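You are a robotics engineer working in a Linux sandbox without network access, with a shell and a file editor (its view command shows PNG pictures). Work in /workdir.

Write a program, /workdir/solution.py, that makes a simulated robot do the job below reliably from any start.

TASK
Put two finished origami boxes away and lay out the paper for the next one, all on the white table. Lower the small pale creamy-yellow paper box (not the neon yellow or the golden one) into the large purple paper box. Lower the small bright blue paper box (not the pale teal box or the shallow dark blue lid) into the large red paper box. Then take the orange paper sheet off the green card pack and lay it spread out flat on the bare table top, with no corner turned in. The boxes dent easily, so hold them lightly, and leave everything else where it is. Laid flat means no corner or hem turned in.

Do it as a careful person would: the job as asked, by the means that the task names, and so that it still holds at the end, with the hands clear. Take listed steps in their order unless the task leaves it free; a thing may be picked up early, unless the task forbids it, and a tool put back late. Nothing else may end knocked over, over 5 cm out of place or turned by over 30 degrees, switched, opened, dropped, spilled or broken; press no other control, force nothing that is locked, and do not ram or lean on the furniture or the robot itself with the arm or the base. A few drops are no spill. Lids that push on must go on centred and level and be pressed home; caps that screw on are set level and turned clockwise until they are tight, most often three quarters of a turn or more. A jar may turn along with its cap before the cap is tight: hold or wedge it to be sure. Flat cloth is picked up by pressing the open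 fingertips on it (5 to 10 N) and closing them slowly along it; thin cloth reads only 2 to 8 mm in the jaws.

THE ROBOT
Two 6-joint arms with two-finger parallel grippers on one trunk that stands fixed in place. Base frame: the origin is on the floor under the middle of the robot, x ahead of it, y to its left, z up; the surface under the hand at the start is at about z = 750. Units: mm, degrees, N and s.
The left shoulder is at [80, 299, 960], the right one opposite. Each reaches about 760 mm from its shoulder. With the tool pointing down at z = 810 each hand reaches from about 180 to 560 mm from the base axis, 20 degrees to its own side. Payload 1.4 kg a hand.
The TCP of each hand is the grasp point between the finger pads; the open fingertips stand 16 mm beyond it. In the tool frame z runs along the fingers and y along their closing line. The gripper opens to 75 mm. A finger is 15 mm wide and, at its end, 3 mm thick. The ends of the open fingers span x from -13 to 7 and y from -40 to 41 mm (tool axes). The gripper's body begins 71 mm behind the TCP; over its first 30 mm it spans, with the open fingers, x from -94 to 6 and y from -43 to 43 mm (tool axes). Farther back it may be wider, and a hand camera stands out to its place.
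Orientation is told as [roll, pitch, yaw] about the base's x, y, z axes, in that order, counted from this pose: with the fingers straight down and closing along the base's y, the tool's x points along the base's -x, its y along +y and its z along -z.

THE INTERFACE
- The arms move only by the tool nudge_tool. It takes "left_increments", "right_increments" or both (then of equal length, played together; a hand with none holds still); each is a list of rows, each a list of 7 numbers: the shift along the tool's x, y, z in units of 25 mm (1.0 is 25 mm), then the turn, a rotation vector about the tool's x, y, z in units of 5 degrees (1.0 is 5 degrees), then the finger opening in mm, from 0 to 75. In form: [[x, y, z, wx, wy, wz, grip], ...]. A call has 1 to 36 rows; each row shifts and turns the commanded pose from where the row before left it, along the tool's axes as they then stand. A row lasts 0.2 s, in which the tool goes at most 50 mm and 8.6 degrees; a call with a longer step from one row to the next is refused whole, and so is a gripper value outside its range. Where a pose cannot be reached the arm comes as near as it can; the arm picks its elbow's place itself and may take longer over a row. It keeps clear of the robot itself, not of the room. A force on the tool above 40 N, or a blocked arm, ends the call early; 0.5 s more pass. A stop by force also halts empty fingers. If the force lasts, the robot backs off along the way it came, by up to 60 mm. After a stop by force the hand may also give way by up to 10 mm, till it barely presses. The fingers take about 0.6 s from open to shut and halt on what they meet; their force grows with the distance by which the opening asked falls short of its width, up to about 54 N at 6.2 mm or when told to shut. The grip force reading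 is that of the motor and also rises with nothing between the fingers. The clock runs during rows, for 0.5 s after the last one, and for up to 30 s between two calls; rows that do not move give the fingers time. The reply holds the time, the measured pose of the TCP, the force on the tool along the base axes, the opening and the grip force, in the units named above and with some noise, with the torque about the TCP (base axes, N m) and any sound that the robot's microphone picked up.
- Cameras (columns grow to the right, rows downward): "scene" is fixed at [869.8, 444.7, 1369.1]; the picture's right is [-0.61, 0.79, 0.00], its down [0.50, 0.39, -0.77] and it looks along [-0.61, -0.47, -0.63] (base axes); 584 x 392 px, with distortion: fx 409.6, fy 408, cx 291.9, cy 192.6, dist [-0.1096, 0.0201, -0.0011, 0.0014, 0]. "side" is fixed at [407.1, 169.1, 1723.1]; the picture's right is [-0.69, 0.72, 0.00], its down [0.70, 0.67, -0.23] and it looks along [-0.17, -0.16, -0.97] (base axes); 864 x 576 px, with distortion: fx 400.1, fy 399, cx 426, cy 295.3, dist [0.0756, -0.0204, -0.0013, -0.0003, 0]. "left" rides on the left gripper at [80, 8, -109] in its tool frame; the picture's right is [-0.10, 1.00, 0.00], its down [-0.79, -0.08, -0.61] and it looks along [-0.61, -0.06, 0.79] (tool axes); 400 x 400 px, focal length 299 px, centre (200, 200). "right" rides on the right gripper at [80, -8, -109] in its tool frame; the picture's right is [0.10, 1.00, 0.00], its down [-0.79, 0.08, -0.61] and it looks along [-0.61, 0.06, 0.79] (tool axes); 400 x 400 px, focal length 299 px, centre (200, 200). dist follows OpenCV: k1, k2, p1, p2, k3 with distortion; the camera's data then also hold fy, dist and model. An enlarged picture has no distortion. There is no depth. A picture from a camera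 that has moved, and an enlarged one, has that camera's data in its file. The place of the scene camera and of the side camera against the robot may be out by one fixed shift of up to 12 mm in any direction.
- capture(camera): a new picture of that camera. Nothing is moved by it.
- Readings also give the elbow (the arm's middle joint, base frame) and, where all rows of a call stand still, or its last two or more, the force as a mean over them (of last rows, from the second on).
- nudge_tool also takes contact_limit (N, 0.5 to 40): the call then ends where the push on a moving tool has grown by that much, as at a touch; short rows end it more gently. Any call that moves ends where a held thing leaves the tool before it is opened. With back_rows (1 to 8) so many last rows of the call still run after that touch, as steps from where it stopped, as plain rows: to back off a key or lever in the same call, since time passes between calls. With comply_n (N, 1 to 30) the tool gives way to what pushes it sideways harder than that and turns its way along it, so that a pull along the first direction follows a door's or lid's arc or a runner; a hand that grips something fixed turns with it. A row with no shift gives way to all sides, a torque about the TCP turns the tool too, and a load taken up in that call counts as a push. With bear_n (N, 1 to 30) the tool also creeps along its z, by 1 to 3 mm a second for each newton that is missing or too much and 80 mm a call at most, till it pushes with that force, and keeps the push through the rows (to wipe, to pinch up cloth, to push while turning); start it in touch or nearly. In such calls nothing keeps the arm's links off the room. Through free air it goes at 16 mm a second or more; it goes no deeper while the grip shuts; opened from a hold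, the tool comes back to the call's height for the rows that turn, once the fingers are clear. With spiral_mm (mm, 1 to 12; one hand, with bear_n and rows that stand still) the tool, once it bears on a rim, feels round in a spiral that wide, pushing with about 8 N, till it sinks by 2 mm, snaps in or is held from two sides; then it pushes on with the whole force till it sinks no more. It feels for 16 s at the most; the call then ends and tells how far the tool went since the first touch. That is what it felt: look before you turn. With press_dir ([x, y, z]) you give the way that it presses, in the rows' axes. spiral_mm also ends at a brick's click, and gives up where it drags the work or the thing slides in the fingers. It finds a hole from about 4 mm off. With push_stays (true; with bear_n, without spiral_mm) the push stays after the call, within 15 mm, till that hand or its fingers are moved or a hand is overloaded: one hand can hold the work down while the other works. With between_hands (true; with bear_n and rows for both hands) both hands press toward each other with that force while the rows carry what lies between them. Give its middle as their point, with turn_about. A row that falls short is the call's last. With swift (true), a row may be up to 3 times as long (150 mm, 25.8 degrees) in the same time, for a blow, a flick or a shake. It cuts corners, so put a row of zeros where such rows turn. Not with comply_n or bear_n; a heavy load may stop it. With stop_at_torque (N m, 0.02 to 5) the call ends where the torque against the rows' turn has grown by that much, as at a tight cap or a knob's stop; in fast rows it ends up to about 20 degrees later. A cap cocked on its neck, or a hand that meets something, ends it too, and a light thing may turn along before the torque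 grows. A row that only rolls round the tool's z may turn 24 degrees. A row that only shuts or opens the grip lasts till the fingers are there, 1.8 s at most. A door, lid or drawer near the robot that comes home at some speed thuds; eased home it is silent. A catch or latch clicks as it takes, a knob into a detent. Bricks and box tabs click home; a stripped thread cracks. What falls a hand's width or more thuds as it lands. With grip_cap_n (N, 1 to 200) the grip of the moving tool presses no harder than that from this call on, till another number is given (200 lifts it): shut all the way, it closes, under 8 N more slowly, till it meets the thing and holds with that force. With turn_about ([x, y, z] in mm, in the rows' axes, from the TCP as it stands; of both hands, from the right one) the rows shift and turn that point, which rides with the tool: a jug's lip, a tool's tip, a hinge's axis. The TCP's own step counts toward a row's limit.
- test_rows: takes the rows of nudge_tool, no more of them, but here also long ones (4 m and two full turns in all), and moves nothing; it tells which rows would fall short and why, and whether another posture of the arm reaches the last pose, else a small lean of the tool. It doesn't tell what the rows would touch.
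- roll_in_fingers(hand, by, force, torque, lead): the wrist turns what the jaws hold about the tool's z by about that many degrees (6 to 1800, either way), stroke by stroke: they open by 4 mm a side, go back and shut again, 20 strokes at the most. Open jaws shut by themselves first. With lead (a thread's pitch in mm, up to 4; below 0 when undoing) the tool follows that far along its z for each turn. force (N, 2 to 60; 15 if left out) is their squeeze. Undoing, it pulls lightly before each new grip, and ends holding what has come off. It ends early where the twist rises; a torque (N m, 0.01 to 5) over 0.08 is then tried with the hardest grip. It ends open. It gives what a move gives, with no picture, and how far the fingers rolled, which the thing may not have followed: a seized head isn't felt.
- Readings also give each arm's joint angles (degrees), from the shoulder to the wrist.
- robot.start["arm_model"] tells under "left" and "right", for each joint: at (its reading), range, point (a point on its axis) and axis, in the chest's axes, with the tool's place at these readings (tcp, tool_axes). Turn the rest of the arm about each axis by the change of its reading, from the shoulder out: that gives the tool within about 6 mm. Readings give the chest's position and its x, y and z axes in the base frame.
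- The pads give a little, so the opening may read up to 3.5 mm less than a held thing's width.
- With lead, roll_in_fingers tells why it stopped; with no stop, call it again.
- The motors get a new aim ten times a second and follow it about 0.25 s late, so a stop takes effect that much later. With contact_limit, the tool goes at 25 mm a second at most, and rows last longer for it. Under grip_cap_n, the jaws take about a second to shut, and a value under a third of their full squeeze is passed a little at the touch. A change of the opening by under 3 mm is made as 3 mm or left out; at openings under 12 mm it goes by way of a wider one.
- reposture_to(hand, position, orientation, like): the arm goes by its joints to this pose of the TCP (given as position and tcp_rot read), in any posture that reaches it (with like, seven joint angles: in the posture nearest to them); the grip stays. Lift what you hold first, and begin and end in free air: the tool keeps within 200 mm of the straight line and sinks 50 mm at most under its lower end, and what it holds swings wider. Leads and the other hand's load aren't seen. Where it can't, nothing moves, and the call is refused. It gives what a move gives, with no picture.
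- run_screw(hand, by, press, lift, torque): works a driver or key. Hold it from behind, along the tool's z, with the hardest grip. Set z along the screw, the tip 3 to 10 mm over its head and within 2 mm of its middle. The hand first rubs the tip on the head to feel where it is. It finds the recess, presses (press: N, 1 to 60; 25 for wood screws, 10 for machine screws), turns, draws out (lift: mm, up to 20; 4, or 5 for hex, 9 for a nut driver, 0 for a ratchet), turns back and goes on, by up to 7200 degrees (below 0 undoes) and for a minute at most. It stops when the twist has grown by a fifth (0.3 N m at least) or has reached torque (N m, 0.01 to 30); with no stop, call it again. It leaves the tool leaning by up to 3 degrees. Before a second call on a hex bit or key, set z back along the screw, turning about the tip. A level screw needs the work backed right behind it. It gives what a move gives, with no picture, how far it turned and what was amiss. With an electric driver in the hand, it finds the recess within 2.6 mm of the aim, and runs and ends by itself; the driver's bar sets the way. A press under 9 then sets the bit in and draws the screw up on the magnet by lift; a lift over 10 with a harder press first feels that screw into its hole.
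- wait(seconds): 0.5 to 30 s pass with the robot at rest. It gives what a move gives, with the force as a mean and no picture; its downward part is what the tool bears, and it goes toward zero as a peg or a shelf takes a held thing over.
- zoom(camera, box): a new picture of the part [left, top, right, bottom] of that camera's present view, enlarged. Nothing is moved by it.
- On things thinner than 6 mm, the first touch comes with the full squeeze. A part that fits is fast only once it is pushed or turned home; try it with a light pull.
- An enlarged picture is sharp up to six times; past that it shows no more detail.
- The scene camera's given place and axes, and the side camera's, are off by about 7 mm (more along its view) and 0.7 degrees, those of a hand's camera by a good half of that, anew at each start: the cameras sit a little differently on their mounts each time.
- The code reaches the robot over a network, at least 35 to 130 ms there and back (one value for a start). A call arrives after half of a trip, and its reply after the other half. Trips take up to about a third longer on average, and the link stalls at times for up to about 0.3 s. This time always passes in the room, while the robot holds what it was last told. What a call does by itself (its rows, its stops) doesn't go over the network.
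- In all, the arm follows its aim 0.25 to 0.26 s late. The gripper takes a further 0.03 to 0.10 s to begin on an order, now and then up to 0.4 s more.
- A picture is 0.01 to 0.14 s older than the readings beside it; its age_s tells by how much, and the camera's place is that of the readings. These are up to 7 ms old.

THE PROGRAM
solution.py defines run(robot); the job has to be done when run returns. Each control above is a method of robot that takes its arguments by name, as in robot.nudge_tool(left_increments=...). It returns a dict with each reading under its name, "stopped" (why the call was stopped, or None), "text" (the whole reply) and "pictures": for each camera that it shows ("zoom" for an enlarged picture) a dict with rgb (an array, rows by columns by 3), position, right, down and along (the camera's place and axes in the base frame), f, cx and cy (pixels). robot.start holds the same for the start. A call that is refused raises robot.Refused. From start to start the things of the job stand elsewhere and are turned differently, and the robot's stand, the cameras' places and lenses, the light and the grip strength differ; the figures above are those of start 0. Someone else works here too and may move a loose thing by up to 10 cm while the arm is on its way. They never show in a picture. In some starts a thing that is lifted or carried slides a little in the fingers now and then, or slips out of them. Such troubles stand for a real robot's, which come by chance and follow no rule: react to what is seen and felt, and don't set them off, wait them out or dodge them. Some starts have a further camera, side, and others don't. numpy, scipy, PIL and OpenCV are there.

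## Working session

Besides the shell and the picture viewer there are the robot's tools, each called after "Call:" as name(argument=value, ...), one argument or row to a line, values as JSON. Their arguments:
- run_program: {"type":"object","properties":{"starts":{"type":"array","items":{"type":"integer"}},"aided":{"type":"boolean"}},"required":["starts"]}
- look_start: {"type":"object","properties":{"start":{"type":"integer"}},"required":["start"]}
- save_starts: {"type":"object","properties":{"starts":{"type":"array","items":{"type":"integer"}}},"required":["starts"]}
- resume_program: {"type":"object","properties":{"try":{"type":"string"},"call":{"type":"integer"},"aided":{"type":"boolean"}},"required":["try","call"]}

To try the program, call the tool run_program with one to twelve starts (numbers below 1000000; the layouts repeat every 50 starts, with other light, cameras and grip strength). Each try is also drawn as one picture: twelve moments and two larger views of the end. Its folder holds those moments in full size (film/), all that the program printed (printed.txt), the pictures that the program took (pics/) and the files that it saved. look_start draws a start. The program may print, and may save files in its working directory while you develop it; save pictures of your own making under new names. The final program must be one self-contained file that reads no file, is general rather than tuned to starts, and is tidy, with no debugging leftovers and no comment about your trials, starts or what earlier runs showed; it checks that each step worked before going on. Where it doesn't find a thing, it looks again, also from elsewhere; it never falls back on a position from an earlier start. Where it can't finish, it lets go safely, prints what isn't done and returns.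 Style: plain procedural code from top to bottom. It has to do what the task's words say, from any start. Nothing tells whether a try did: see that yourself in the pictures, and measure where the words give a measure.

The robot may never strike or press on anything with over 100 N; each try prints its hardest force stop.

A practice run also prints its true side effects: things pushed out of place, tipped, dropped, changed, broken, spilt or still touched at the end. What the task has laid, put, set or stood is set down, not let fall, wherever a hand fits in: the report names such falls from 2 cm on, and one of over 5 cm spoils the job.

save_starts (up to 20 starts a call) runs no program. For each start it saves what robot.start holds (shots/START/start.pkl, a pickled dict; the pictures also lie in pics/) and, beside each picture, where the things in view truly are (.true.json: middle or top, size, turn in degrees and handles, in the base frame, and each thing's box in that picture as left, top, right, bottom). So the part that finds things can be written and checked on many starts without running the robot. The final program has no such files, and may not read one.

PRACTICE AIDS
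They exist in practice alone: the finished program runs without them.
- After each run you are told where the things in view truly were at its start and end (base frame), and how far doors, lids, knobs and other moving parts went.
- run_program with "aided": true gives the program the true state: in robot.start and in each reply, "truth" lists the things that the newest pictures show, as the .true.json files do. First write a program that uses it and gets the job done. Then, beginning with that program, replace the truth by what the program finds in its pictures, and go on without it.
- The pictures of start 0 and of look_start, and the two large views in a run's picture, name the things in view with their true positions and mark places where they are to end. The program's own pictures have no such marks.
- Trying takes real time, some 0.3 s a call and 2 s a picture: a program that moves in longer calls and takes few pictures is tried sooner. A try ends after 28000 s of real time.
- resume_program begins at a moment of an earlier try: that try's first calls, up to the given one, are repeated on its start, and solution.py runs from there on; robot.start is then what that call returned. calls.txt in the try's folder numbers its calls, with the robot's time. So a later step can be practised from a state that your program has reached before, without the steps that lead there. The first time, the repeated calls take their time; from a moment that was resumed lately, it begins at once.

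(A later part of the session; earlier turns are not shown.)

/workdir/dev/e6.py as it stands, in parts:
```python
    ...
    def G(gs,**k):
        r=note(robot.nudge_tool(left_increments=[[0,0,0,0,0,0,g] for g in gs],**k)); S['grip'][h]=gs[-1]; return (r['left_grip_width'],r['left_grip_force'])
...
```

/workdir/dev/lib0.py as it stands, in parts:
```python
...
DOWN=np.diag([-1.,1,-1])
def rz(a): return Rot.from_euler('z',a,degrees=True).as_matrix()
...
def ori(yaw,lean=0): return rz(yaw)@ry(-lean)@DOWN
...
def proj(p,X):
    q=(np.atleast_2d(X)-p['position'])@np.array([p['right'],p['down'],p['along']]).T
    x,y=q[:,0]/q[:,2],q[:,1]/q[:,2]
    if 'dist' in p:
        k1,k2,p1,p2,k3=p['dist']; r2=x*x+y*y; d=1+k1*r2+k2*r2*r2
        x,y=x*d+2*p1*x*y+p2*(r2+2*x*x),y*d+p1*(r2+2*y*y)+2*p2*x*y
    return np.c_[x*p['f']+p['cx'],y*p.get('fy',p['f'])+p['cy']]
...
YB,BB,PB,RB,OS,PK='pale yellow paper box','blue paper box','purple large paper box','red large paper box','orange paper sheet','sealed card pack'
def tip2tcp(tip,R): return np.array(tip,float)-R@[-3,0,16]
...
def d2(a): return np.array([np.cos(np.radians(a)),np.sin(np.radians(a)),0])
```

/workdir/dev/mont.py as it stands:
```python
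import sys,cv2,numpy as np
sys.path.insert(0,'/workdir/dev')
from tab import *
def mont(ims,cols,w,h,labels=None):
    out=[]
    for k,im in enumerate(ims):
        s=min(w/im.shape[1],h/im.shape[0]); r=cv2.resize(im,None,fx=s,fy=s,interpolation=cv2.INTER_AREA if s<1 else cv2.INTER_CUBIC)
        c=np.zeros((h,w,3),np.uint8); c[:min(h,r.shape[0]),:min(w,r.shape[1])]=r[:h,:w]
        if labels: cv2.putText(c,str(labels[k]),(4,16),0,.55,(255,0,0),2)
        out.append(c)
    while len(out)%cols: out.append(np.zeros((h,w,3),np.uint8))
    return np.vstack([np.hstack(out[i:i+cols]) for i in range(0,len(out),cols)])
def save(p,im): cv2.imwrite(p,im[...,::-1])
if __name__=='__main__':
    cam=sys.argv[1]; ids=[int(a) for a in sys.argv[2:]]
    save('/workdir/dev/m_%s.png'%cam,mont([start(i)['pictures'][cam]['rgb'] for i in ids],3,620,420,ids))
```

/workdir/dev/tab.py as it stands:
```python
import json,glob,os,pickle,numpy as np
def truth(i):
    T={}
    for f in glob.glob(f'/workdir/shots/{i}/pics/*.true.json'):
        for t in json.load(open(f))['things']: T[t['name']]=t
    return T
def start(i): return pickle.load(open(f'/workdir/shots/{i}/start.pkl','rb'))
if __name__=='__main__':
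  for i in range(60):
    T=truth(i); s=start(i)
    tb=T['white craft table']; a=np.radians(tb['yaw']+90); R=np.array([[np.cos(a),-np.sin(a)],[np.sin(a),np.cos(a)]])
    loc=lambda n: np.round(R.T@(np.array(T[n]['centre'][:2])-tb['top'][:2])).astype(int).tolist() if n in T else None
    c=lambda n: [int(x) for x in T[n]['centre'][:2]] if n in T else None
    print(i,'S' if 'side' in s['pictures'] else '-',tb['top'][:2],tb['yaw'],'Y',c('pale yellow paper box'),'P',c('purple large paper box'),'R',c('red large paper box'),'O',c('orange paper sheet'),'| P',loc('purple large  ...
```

View /workdir/dev/c.png

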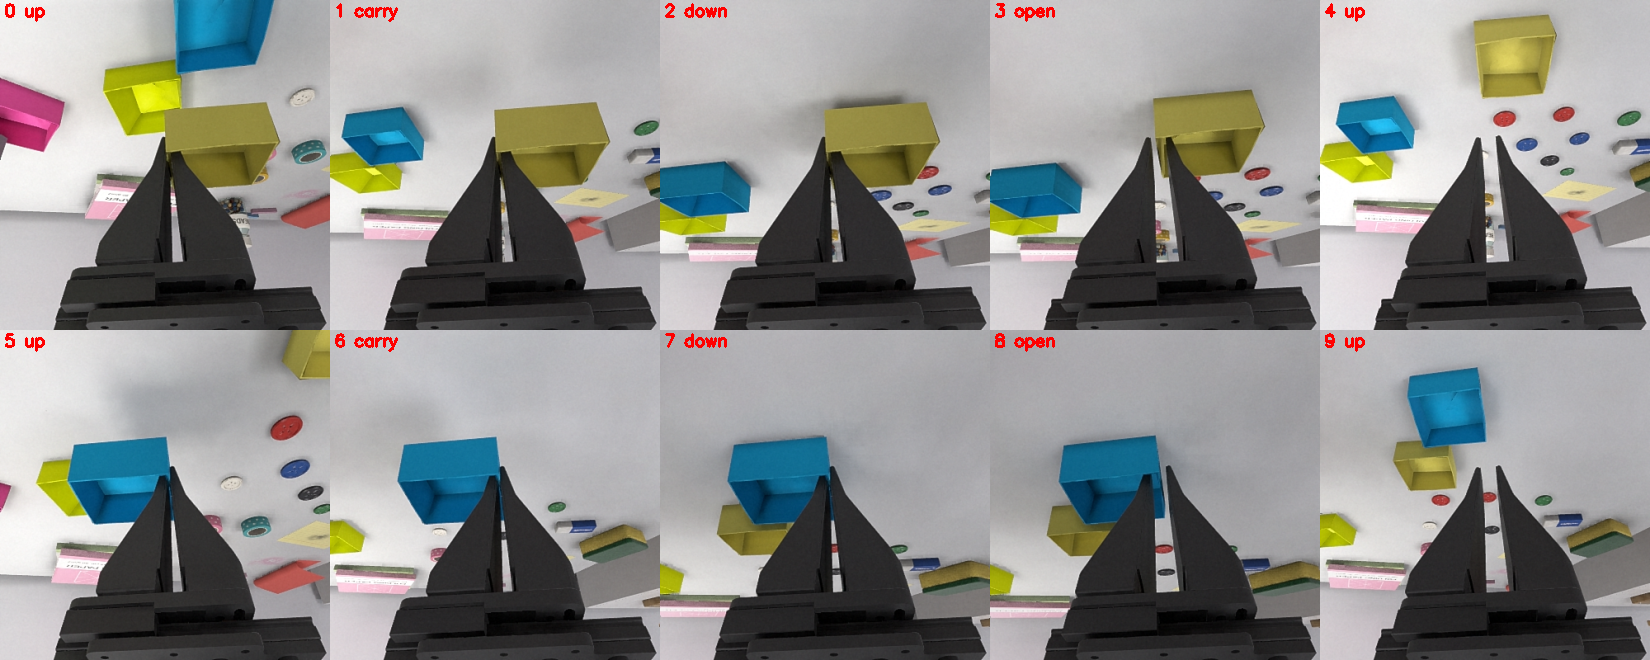

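```bash
cd /workdir; cat > dev/kin.py <<'E'
import sys,numpy as np
sys.path.insert(0,'/workdir/dev')
from lib0 import *
from tab import *
def arm_geometry(s,h):
    m=s['arm_model'][h]; P=np.array(m['point'])+s['chest position']; A=np.array(m['axis']); at=m['at']
    tcp=np.array(m['tcp'])+s['chest position']; R=np.array(m['tool_axes']).T
    W=P[5]+A[5]*((P[6]-P[5])@A[5])
    up=P[3]-P[1]; fo=P[4]-P[3]; out=np.cross(A[1],[0,0,1])
    ang=lambda v: np.degrees(np.arctan2(v@out,v[2]))
    return dict(base=P[0],sh=np.hypot(*(P[1]-P[0])[:2]),shz=P[1][2],l1=np.linalg.norm(up),l2=np.linalg.norm(fo),o1=ang(up)-at[1],o2=ang(fo)-at[1]-at[3],l3=np.linalg.norm(W-P[4]),W=R.T@(W-tcp),sg=A[0][2],rng=np.array(m['range']))
def ik(g,p,R):
    W=p+R@g['W']; d=W-g['base']; az=np.arctan2(d[1],d[0]); out=np.array([np.cos(az),np.sin(az),0]); n=np.array([-out[1],out[0],0])
    z=R[:,2]; zp=z-n*(z@n); zp/=np.linalg.norm(zp); a5=np.cross(zp,n)
    P4=W-zp*g['l3']; r=(P4-g['base'])@out-g['sh']; hh=P4[2]-g['shz']; D=np.hypot(r,hh)
    l1,l2=g['l1'],g['l2']
    if D>=l1+l2: return None
    a1=np.arctan2(r,hh)-np.arccos(np.clip((l1*l1+D*D-l2*l2)/(2*l1*D),-1,1)); a2=np.arctan2(r,hh)+np.arccos(np.clip((l2*l2+D*D-l1*l1)/(2*l2*D),-1,1))
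    q2=np.degrees(a1)-g['o1']; q3=np.degrees(a2)-g['o2']-q2; q4=np.degrees(np.arctan2(zp@out,zp[2]))%360-q2-q3
    q5=90+np.degrees(np.arcsin(z@n)); y0=np.cross(a5,z); q6=np.degrees(np.arctan2(-R[:,0]@y0,-R[:,0]@a5))
    return np.array([np.degrees(az)*g['sg'],q2,q3,q4,q5,q6]),D
if __name__=='__main__':
    s=start(0); G={h:arm_geometry(s,h) for h in('left','right')}; print(G)
    for f in('006','010'):
      import glob
      for e in pickle.load(open(glob.glob(f'/workdir/runs/{f}*/log.pkl')[0],'rb'))[:8:2]:
        for h in G:
            r=e['r']; q=ik(G[h],np.array(r[h+'_position']),Rot.from_euler('xyz',r[h+'_tcp_rot'],degrees=True).as_matrix()@DOWN)
            print(h,q[0].round(1),r[h+'_joint angles'])
    def ok(g,tip,R):
        o=ik(g,tip2tcp(tip,R),R)
        if o is None: return False
        q,D=o; return D<503 and abs(q[3])<84 and abs(q[5])<112 and 8<q[4]<172 and q[2]<165
    seen=set()
    for i in range(50):
        T=truth(i); out=[]
        for n in (YB,BB,PB,RB):
            t=T[n]; c=np.array(t['centre']); row=[]
            for h in G:
                best=None
                for lean in range(0,61,2):
                    for k in range(4):
                        for side in(-1,1):
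                            yaw=t['yaw']+90*k; R=ori(yaw,lean); tip=c+d2(yaw+90)*side*26; tip[2]=t['foot_top_z'][1]-13 if n in(YB,BB) else 764
                            if best is None and ok(G[h],tip,R) and ok(G[h],tip+[0,0,50],R): best=lean
                    if best is not None: break
                row.append(best)
            out.append(row)
        print(i,out,end=' | ' if i%2==0 else '\n')
E
python3 dev/kin.py
```

```text
{'left': {'base': array([ 60.1, 300.1, 919.2]), 'sh': np.float64(20.01224625073357), 'shz': np.float64(960.1), 'l1': np.float64(263.9747715218255), 'l2': np.float64(252.27050957256182), 'o1': np.float64(-0.008458238970558973), 'o2': np.float64(-13.766470320259032), 'l3': np.float64(73.94346729415007), 'W': array([-4.40441987e+01, -4.98154198e-02, -1.66308356e+02]), 'sg': np.float64(-1.0), 'rng': array([[-148.,  173.],
       [ -88.,  118.],
       [   0.,    0.],
       [   2.,  175.],
       [ -88.,   88.],
       [   2.,  178.],
       [-118.,  118.]])}, 'right': {'base': array([  60.1, -299.9,  919.2]), 'sh': np.float64(20.021238722916237), 'shz': np.float64(960.1), 'l1': np.float64(264.0146586839451), 'l2': np.float64(252.179559044741), 'o1': np.float64(-0.007605350416017842), 'o2': np.float64(-13.772441421978343), 'l3': np.float64(74.07883448093256), 'W': array([-4.39940202e+01,  1.83479118e-02, -1.66310695e+02]), 'sg': np.float64(1.0), 'rng': array([[-148.,  173.],
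       [ -88.,  118.],
       [   0.,    0.],
       [   2.,  175.],
       [ -88.,   88.],
       [   2.,  178.],
       [-118.,  118.]])}}
left [  6.1  17.5 101.1  51.2  90.4   5.9] [6.0, 17.5, 0.0, 101.0, 51.4, 90.4, 5.9]
right [ 46.8  22.3  78.4  79.1  89.9 -46.5] [46.8, 22.3, 0.0, 78.3, 79.2, 90.1, 46.5]
left [ 13.5  42.3  77.1  35.8 108.4  34.5] [13.4, 42.2, 0.0, 77.1, 35.9, 108.3, 34.5]
right [ 46.8  22.3  78.4  79.1  89.9 -46.5] [46.8, 22.3, 0.0, 78.3, 79.2, 90.1, 46.5]
left [  3.2  51.9  55.3  62.4  72.7 -60.1] [3.2, 51.9, 0.0, 55.3, 62.4, 72.8, -60.1]
right [ 46.8  22.3  78.4  79.1  89.9 -46.5] [46.8, 22.3, 0.0, 78.3, 79.2, 90.1, 46.5]
left [11.  27.3 94.5 58.5 89.9 53.5] [10.9, 27.3, 0.0, 94.4, 58.6, 89.9, 53.4]
right [ 46.8  22.2  78.4  79.1  89.9 -46.5] [46.8, 22.3, 0.0, 78.3, 79.2, 90.1, 46.5]
left [-8.5 15.2 94.5 70.4 90.2 -8.5] [-8.5, 15.2, 0.0, 94.4, 70.4, 90.2, -8.5]
right [45.8 45.3 87.7 46.3 89.8 43.8] [45.8, 45.3, 0.0, 87.6, 46.4, 90.2, -43.9]
left [-8.5 15.2 94.5 70.3 90.2 -8.5] [-8.6, 15.2, 0.0, 94.4, 70.4, 90.2, -8.5]
right [41.9 40.2 96.8 40.3 90.1 47.8] [41.9, 40.2, 0.0, 96.7, 40.4, 89.9, -47.7]
left [-8.5 15.2 94.5 70.3 90.2 -8.5] [-8.6, 15.2, 0.0, 94.4, 70.4, 90.2, -8.5]
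right [ 37.1  35.7 105.1  36.4  90.   52.6] [37.1, 35.7, 0.0, 105.0, 36.6, 90.0, -52.6]
left [-8.5 15.2 94.6 70.3 90.2 -8.5] [-8.6, 15.2, 0.0, 94.5, 70.4, 90.2, -8.5]
right [ 31.6  31.8 112.1  33.5  89.9  58.2] [31.6, 31.8, 0.0, 112.0, 33.5, 90.1, -58.2]
0 [[18, None], [2, None], [0, 16], [0, 26]] | 1 [[30, None], [20, None], [0, 50], [0, 38]]
2 [[18, None], [2, None], [0, 46], [0, 0]] | 3 [[None, 0], [None, 0], [36, 0], [0, 0]]
4 [[30, None], [20, None], [0, None], [0, 2]] | 5 [[None, 22], [None, 0], [44, 54], [8, 0]]
6 [[20, None], [6, 54], [0, None], [0, None]] | 7 [[None, 0], [None, 0], [0, 0], [16, 0]]
8 [[30, None], [20, None], [0, None], [0, 46]] | 9 [[None, 16], [50, 6], [0, 22], [0, 0]]
10 [[30, None], [20, None], [0, None], [0, None]] | 11 [[None, 0], [None, 0], [10, 0], [0, 0]]
12 [[30, None], [20, None], [0, 54], [0, 0]] | 13 [[None, 0], [None, 0], [0, 12], [22, 0]]
14 [[30, None], [20, None], [0, None], [0, 58]] | 15 [[None, 0], [None, 0], [0, 0], [34, 0]]
16 [[16, None], [0, None], [0, None], [0, 2]] | 17 [[30, None], [20, None], [0, 48], [0, 12]]
18 [[20, None], [6, 54], [0, 52], [0, 24]] | 19 [[None, 0], [None, 0], [42, 40], [6, 0]]
20 [[30, None], [20, None], [0, None], [0, 0]] | 21 [[18, None], [2, None], [0, None], [0, 0]]
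22 [[18, None], [2, None], [0, None], [0, 40]] | 23 [[18, None], [2, None], [0, 56], [0, 0]]
24 [[30, None], [20, None], [0, 4], [0, 38]] | 25 [[None, 0], [None, 0], [34, 0], [0, 0]]
26 [[20, None], [6, 54], [0, 58], [0, 22]] | 27 [[18, None], [2, None], [0, 36], [0, 0]]
28 [[28, None], [18, None], [0, None], [0, 38]] | 29 [[32, None], [22, None], [0, None], [0, 30]]
30 [[20, None], [6, 54], [0, None], [0, None]] | 31 [[0, None], [0, 54], [0, None], [0, 22]]
32 [[16, None], [0, None], [0, None], [0, 30]] | 33 [[0, None], [0, 54], [0, None], [0, 36]]
34 [[16, None], [0, None], [0, None], [0, 28]] | 35 [[None, 22], [None, 16], [0, 24], [18, 0]]
36 [[None, 22], [None, 16], [30, 0], [0, 0]] | 37 [[20, None], [6, 54], [0, 0], [0, 30]]
38 [[18, None], [2, None], [0, 58], [0, 0]] | 39 [[28, None], [18, None], [0, 54], [0, 14]]
40 [[30, None], [20, None], [0, None], [0, 30]] | 41 [[30, None], [20, None], [0, 16], [0, 44]]
42 [[None, 0], [None, 0], [36, None], [0, 0]] | 43 [[18, None], [2, None], [0, None], [0, 16]]
44 [[18, None], [2, None], [0, None], [0, 36]] | 45 [[None, 0], [None, 0], [26, 0], [0, 0]]
46 [[None, 0], [52, 0], [0, None], [0, 0]] | 47 [[18, None], [2, None], [0, None], [0, 48]]
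48 [[16, None], [0, None], [0, None], [0, 54]] | 49 [[32, None], [22, None], [0, 34], [0, 0]]
```

```bash
cd /workdir; cat > dev/ortho.py <<'E'
import sys,numpy as np
sys.path.insert(0,'/workdir/dev')
from lib0 import *
from mont import *
def ortho(p,z,x0,x1,y0,y1,res=1.5,R=np.eye(3),o=np.zeros(3)):
    xs=np.arange(x1,x0,-res); ys=np.arange(y1,y0,-res); X,Y=np.meshgrid(xs,ys,indexing='ij')
    u=proj(p,np.c_[X.ravel(),Y.ravel(),np.full(X.size,z)]@R.T+o).astype(np.float32).reshape(*X.shape,2)
    im=cv2.remap(p['rgb'],u[...,0],u[...,1],cv2.INTER_CUBIC)
    for x in range(int(np.ceil(x0/100))*100,int(x1),100):
        r=int((x1-x)/res); im[r,::3]=(255,0,255); cv2.putText(im,str(x),(2,r-2),0,.4,(255,255,0),1)
    for y in range(int(np.ceil(y0/100))*100,int(y1),100):
        c=int((y1-y)/res); im[::3,c]=(255,0,255); cv2.putText(im,str(y),(c+2,12),0,.4,(255,255,0),1)
    return im
if __name__=='__main__':
    s=start(49); a=ortho(s['pictures']['side'],750,-330,560,-800,800,1.6,np.eye(3),np.array([540,-50,0]))
    b=ortho(start(11)['pictures']['side'],750,-330,560,-800,800,1.6,rz(-45),np.array([311,-382,0]))
    c=np.hstack([ortho(start(i)['pictures']['side'],905,-250,250,-500,500,1.0) for i in (5,46)])
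    save('/workdir/dev/c.png',np.vstack([np.hstack([a,b])[:,:2000],c[:,:2000]]))
E
python3 dev/ortho.py
```

```text
Traceback (most recent call last):
  File "/workdir/dev/ortho.py", line 15, in <module>
    s=start(49); a=ortho(s['pictures']['side'],750,-330,560,-800,800,1.6,np.eye(3),np.array([540,-50,0]))
                   ~~~~~^^^^^^^^^^^^^^^^^^^^^^^^^^^^^^^^^^^^^^^^^^^^^^^^^^^^^^^^^^^^^^^^^^^^^^^^^^^^^^^^^
  File "/workdir/dev/ortho.py", line 12, in ortho
    c=int((y1-y)/res); im[::3,c]=(255,0,255); cv2.putText(im,str(y),(c+2,12),0,.4,(255,255,0),1)
                       ~~^^^^^^^
IndexError: index 1000 is out of bounds for axis 1 with size 1000
```

View /workdir/dev/c.png

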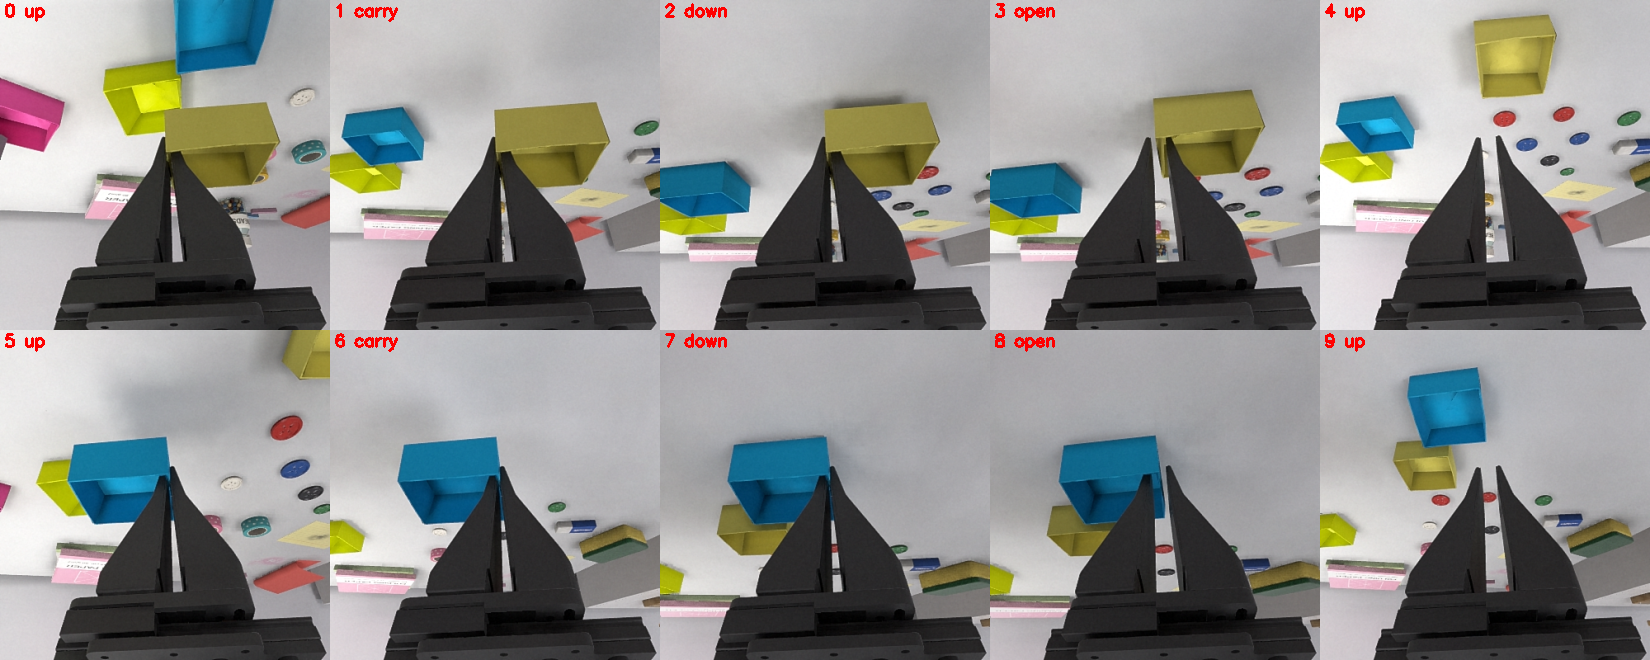

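```bash
cd /workdir; sed -i 's/r=int((x1-x)\/res);/r=min(int((x1-x)\/res),im.shape[0]-1);/; s/c=int((y1-y)\/res);/c=min(int((y1-y)\/res),im.shape[1]-1);/' dev/ortho.py; python3 dev/ortho.py
```

```text
(no output)
```

View /workdir/dev/c.png

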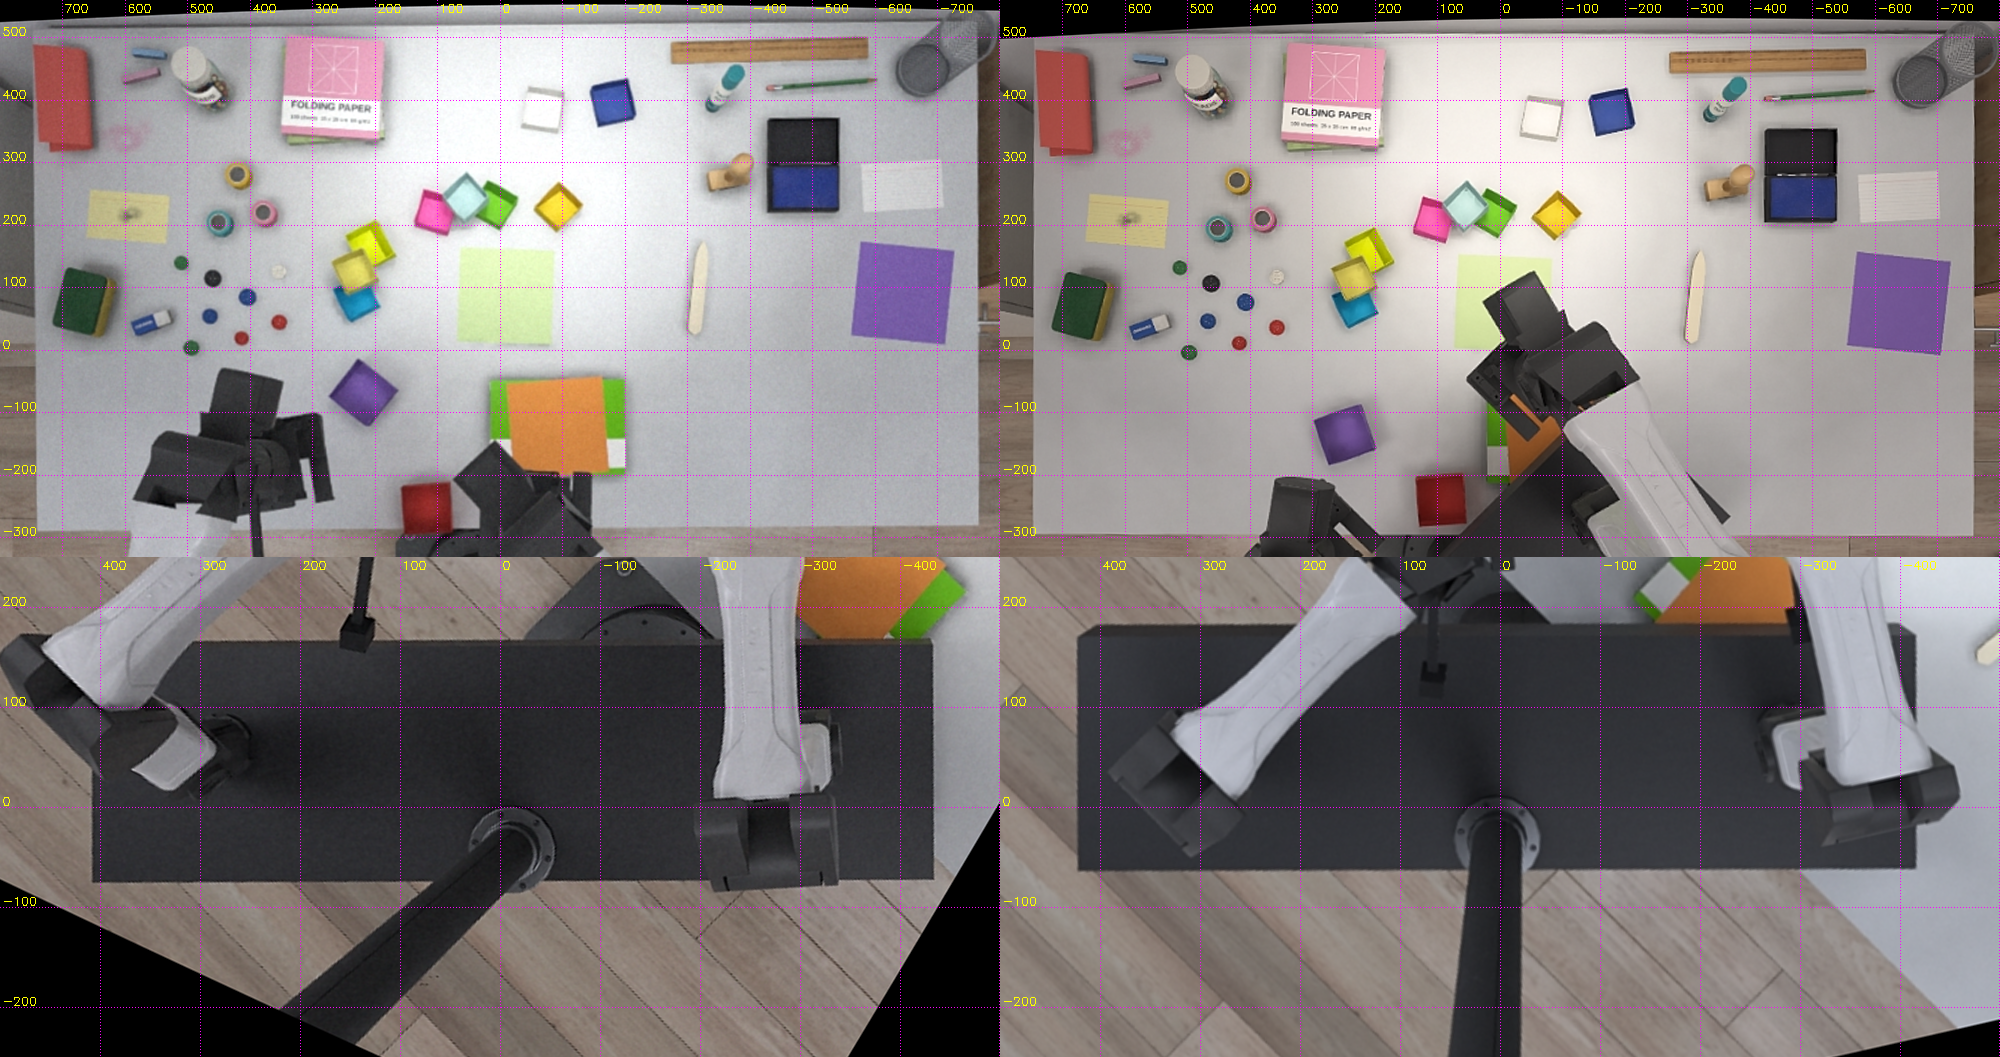

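```bash
cd /workdir; cat > dev/col.py <<'E'
import sys,json,numpy as np,cv2
sys.path.insert(0,'/workdir/dev')
from tab import *
from collections import defaultdict
D=defaultdict(list); Wt=[]
for i in range(60):
  s=start(i)
  for cam,p in s['pictures'].items():
    im=p['rgb'].astype(np.float32); mx=im.max(2); sat=(mx-im.min(2))/(mx+1)
    m=(sat<.15)&(mx>np.percentile(mx,60))&(mx<250); w=np.median(im[m],0); Wt.append([*(w/w.mean()),w.mean(),(mx>=254).mean()])
    b=im/(w/w.mean()); hsv=cv2.cvtColor(b/255,cv2.COLOR_RGB2HSV)
    for t in json.load(open(f'shots/{i}/pics/000_{cam}.true.json'))['things']:
        if 'box' not in t or 'button' in t['name']: continue
        l,tp,r,bo=t['box']; cx,cy=(l+r)/2,(tp+bo)/2; a,c=(r-l)/5,(bo-tp)/5
        if l<0 or tp<0 or r>=im.shape[1] or bo>=im.shape[0]: continue
        q=hsv[int(cy-c):int(cy+c)+1,int(cx-a):int(cx+a)+1].reshape(-1,3); q=q[q[:,2]*255>.28*w.mean()]
        if len(q)<10: continue
        q[:,0]=np.where(q[:,0]>345,q[:,0]-360,q[:,0])
        D[t['name']].append([*np.median(q,0)*[1,1,255/w.mean()]])
np.set_printoptions(precision=2,suppress=True,linewidth=200)
print('white',np.percentile(Wt,[0,5,50,95,100],axis=0).T)
for n,v in D.items(): 
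    v=np.percentile(v,[3,15,50,85,97],axis=0).T; print(n.ljust(26),len(D[n]),v[0].round(0),v[1],v[2])
E
python3 dev/col.py
cat > dev/beam.py <<'E'
import sys,numpy as np
sys.path.insert(0,'/workdir/dev')
from lib0 import *
from mont import *
ims=[]
for i,cam in ((3,'scene'),(1,'scene'),(11,'scene'),(6,'scene'),(49,'scene'),(46,'side')):
    p=start(i)['pictures'][cam]; k=1.6 if cam=='scene' else 1.08
    im=cv2.resize((255*(p['rgb']/255.)**.55).astype(np.uint8),None,fx=k,fy=k,interpolation=cv2.INTER_CUBIC)
    C=np.array([[x,y,z] for x in(-70,170) for y in(-420,420) for z in(833,893)],float)
    for a in range(8):
        for b in range(a):
            if (C[a]!=C[b]).sum()==1:
                u=proj(p,np.linspace(C[a],C[b],12))*k; cv2.polylines(im,[u.astype(np.int32)],False,(255,255,0),1)
    ims.append(im)
save('dev/c.png',mont(ims,2,935,627))
E
python3 dev/beam.py
```

```text
white [[  0.92   0.96   1.     1.03   1.09]
 [  0.97   0.99   1.     1.01   1.01]
 [  0.94   0.97   1.     1.04   1.07]
 [131.33 163.97 194.33 217.   228.  ]
 [  0.     0.     0.01   0.08   0.15]]
pale yellow paper box      188 [54. 54. 55. 56. 58.] [0.52 0.54 0.55 0.56 0.57] [0.79 0.9  1.08 1.17 1.23]
purple large paper box     176 [262. 262. 263. 264. 265.] [0.43 0.46 0.47 0.48 0.49] [0.54 0.65 0.73 0.8  0.86]
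blue paper box             199 [ 56. 195. 195. 197. 197.] [0.63 0.82 0.85 0.87 0.89] [0.65 0.77 0.87 0.95 0.99]
red large paper box        201 [1. 2. 2. 2. 2.] [0.67 0.71 0.72 0.73 0.74] [0.61 0.69 0.8  0.87 0.92]
orange paper sheet         199 [26. 27. 28. 29. 35.] [0.67 0.68 0.68 0.7  0.71] [0.76 0.87 1.08 1.16 1.19]
sealed card pack           212 [26. 27. 28. 91. 95.] [0.22 0.58 0.68 0.7  0.72] [0.54 0.76 1.04 1.15 1.19]
pale green paper sheet     195 [60. 72. 78. 80. 81.] [0.12 0.19 0.25 0.27 0.27] [1.07 1.17 1.24 1.3  1.35]
eraser                     26 [221. 222. 222. 223. 224.] [0.12 0.2  0.46 0.61 0.62] [0.49 0.61 0.68 0.9  0.95]
neon yellow paper box      110 [54. 58. 63. 63. 64.] [0.64 0.67 0.94 0.97 0.98] [0.79 0.9  1.09 1.25 1.31]
pale teal paper box        45 [157. 168. 171. 174. 254.] [0.07 0.12 0.15 0.17 0.22] [0.57 0.78 1.21 1.28 1.34]
golden yellow paper box    51 [48. 49. 50. 51. 54.] [0.71 0.78 0.84 0.88 0.89] [0.84 0.97 1.19 1.34 1.4 ]
green paper box            50 [ 92.  92.  93. 165. 171.] [0.19 0.26 0.75 0.78 0.78] [0.62 0.7  0.86 1.12 1.19]
hot pink paper box         54 [326. 328. 329. 331. 333.] [0.51 0.58 0.61 0.64 0.65] [0.91 1.04 1.17 1.34 1.41]
bone folder                43 [41. 42. 44. 47. 69.] [0.08 0.1  0.13 0.15 0.16] [1.04 1.09 1.16 1.21 1.26]
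white paper lid            4 [41. 41. 42. 43. 44.] [0.03 0.04 0.04 0.05 0.05] [0.88 1.1  1.44 1.46 1.46]
```

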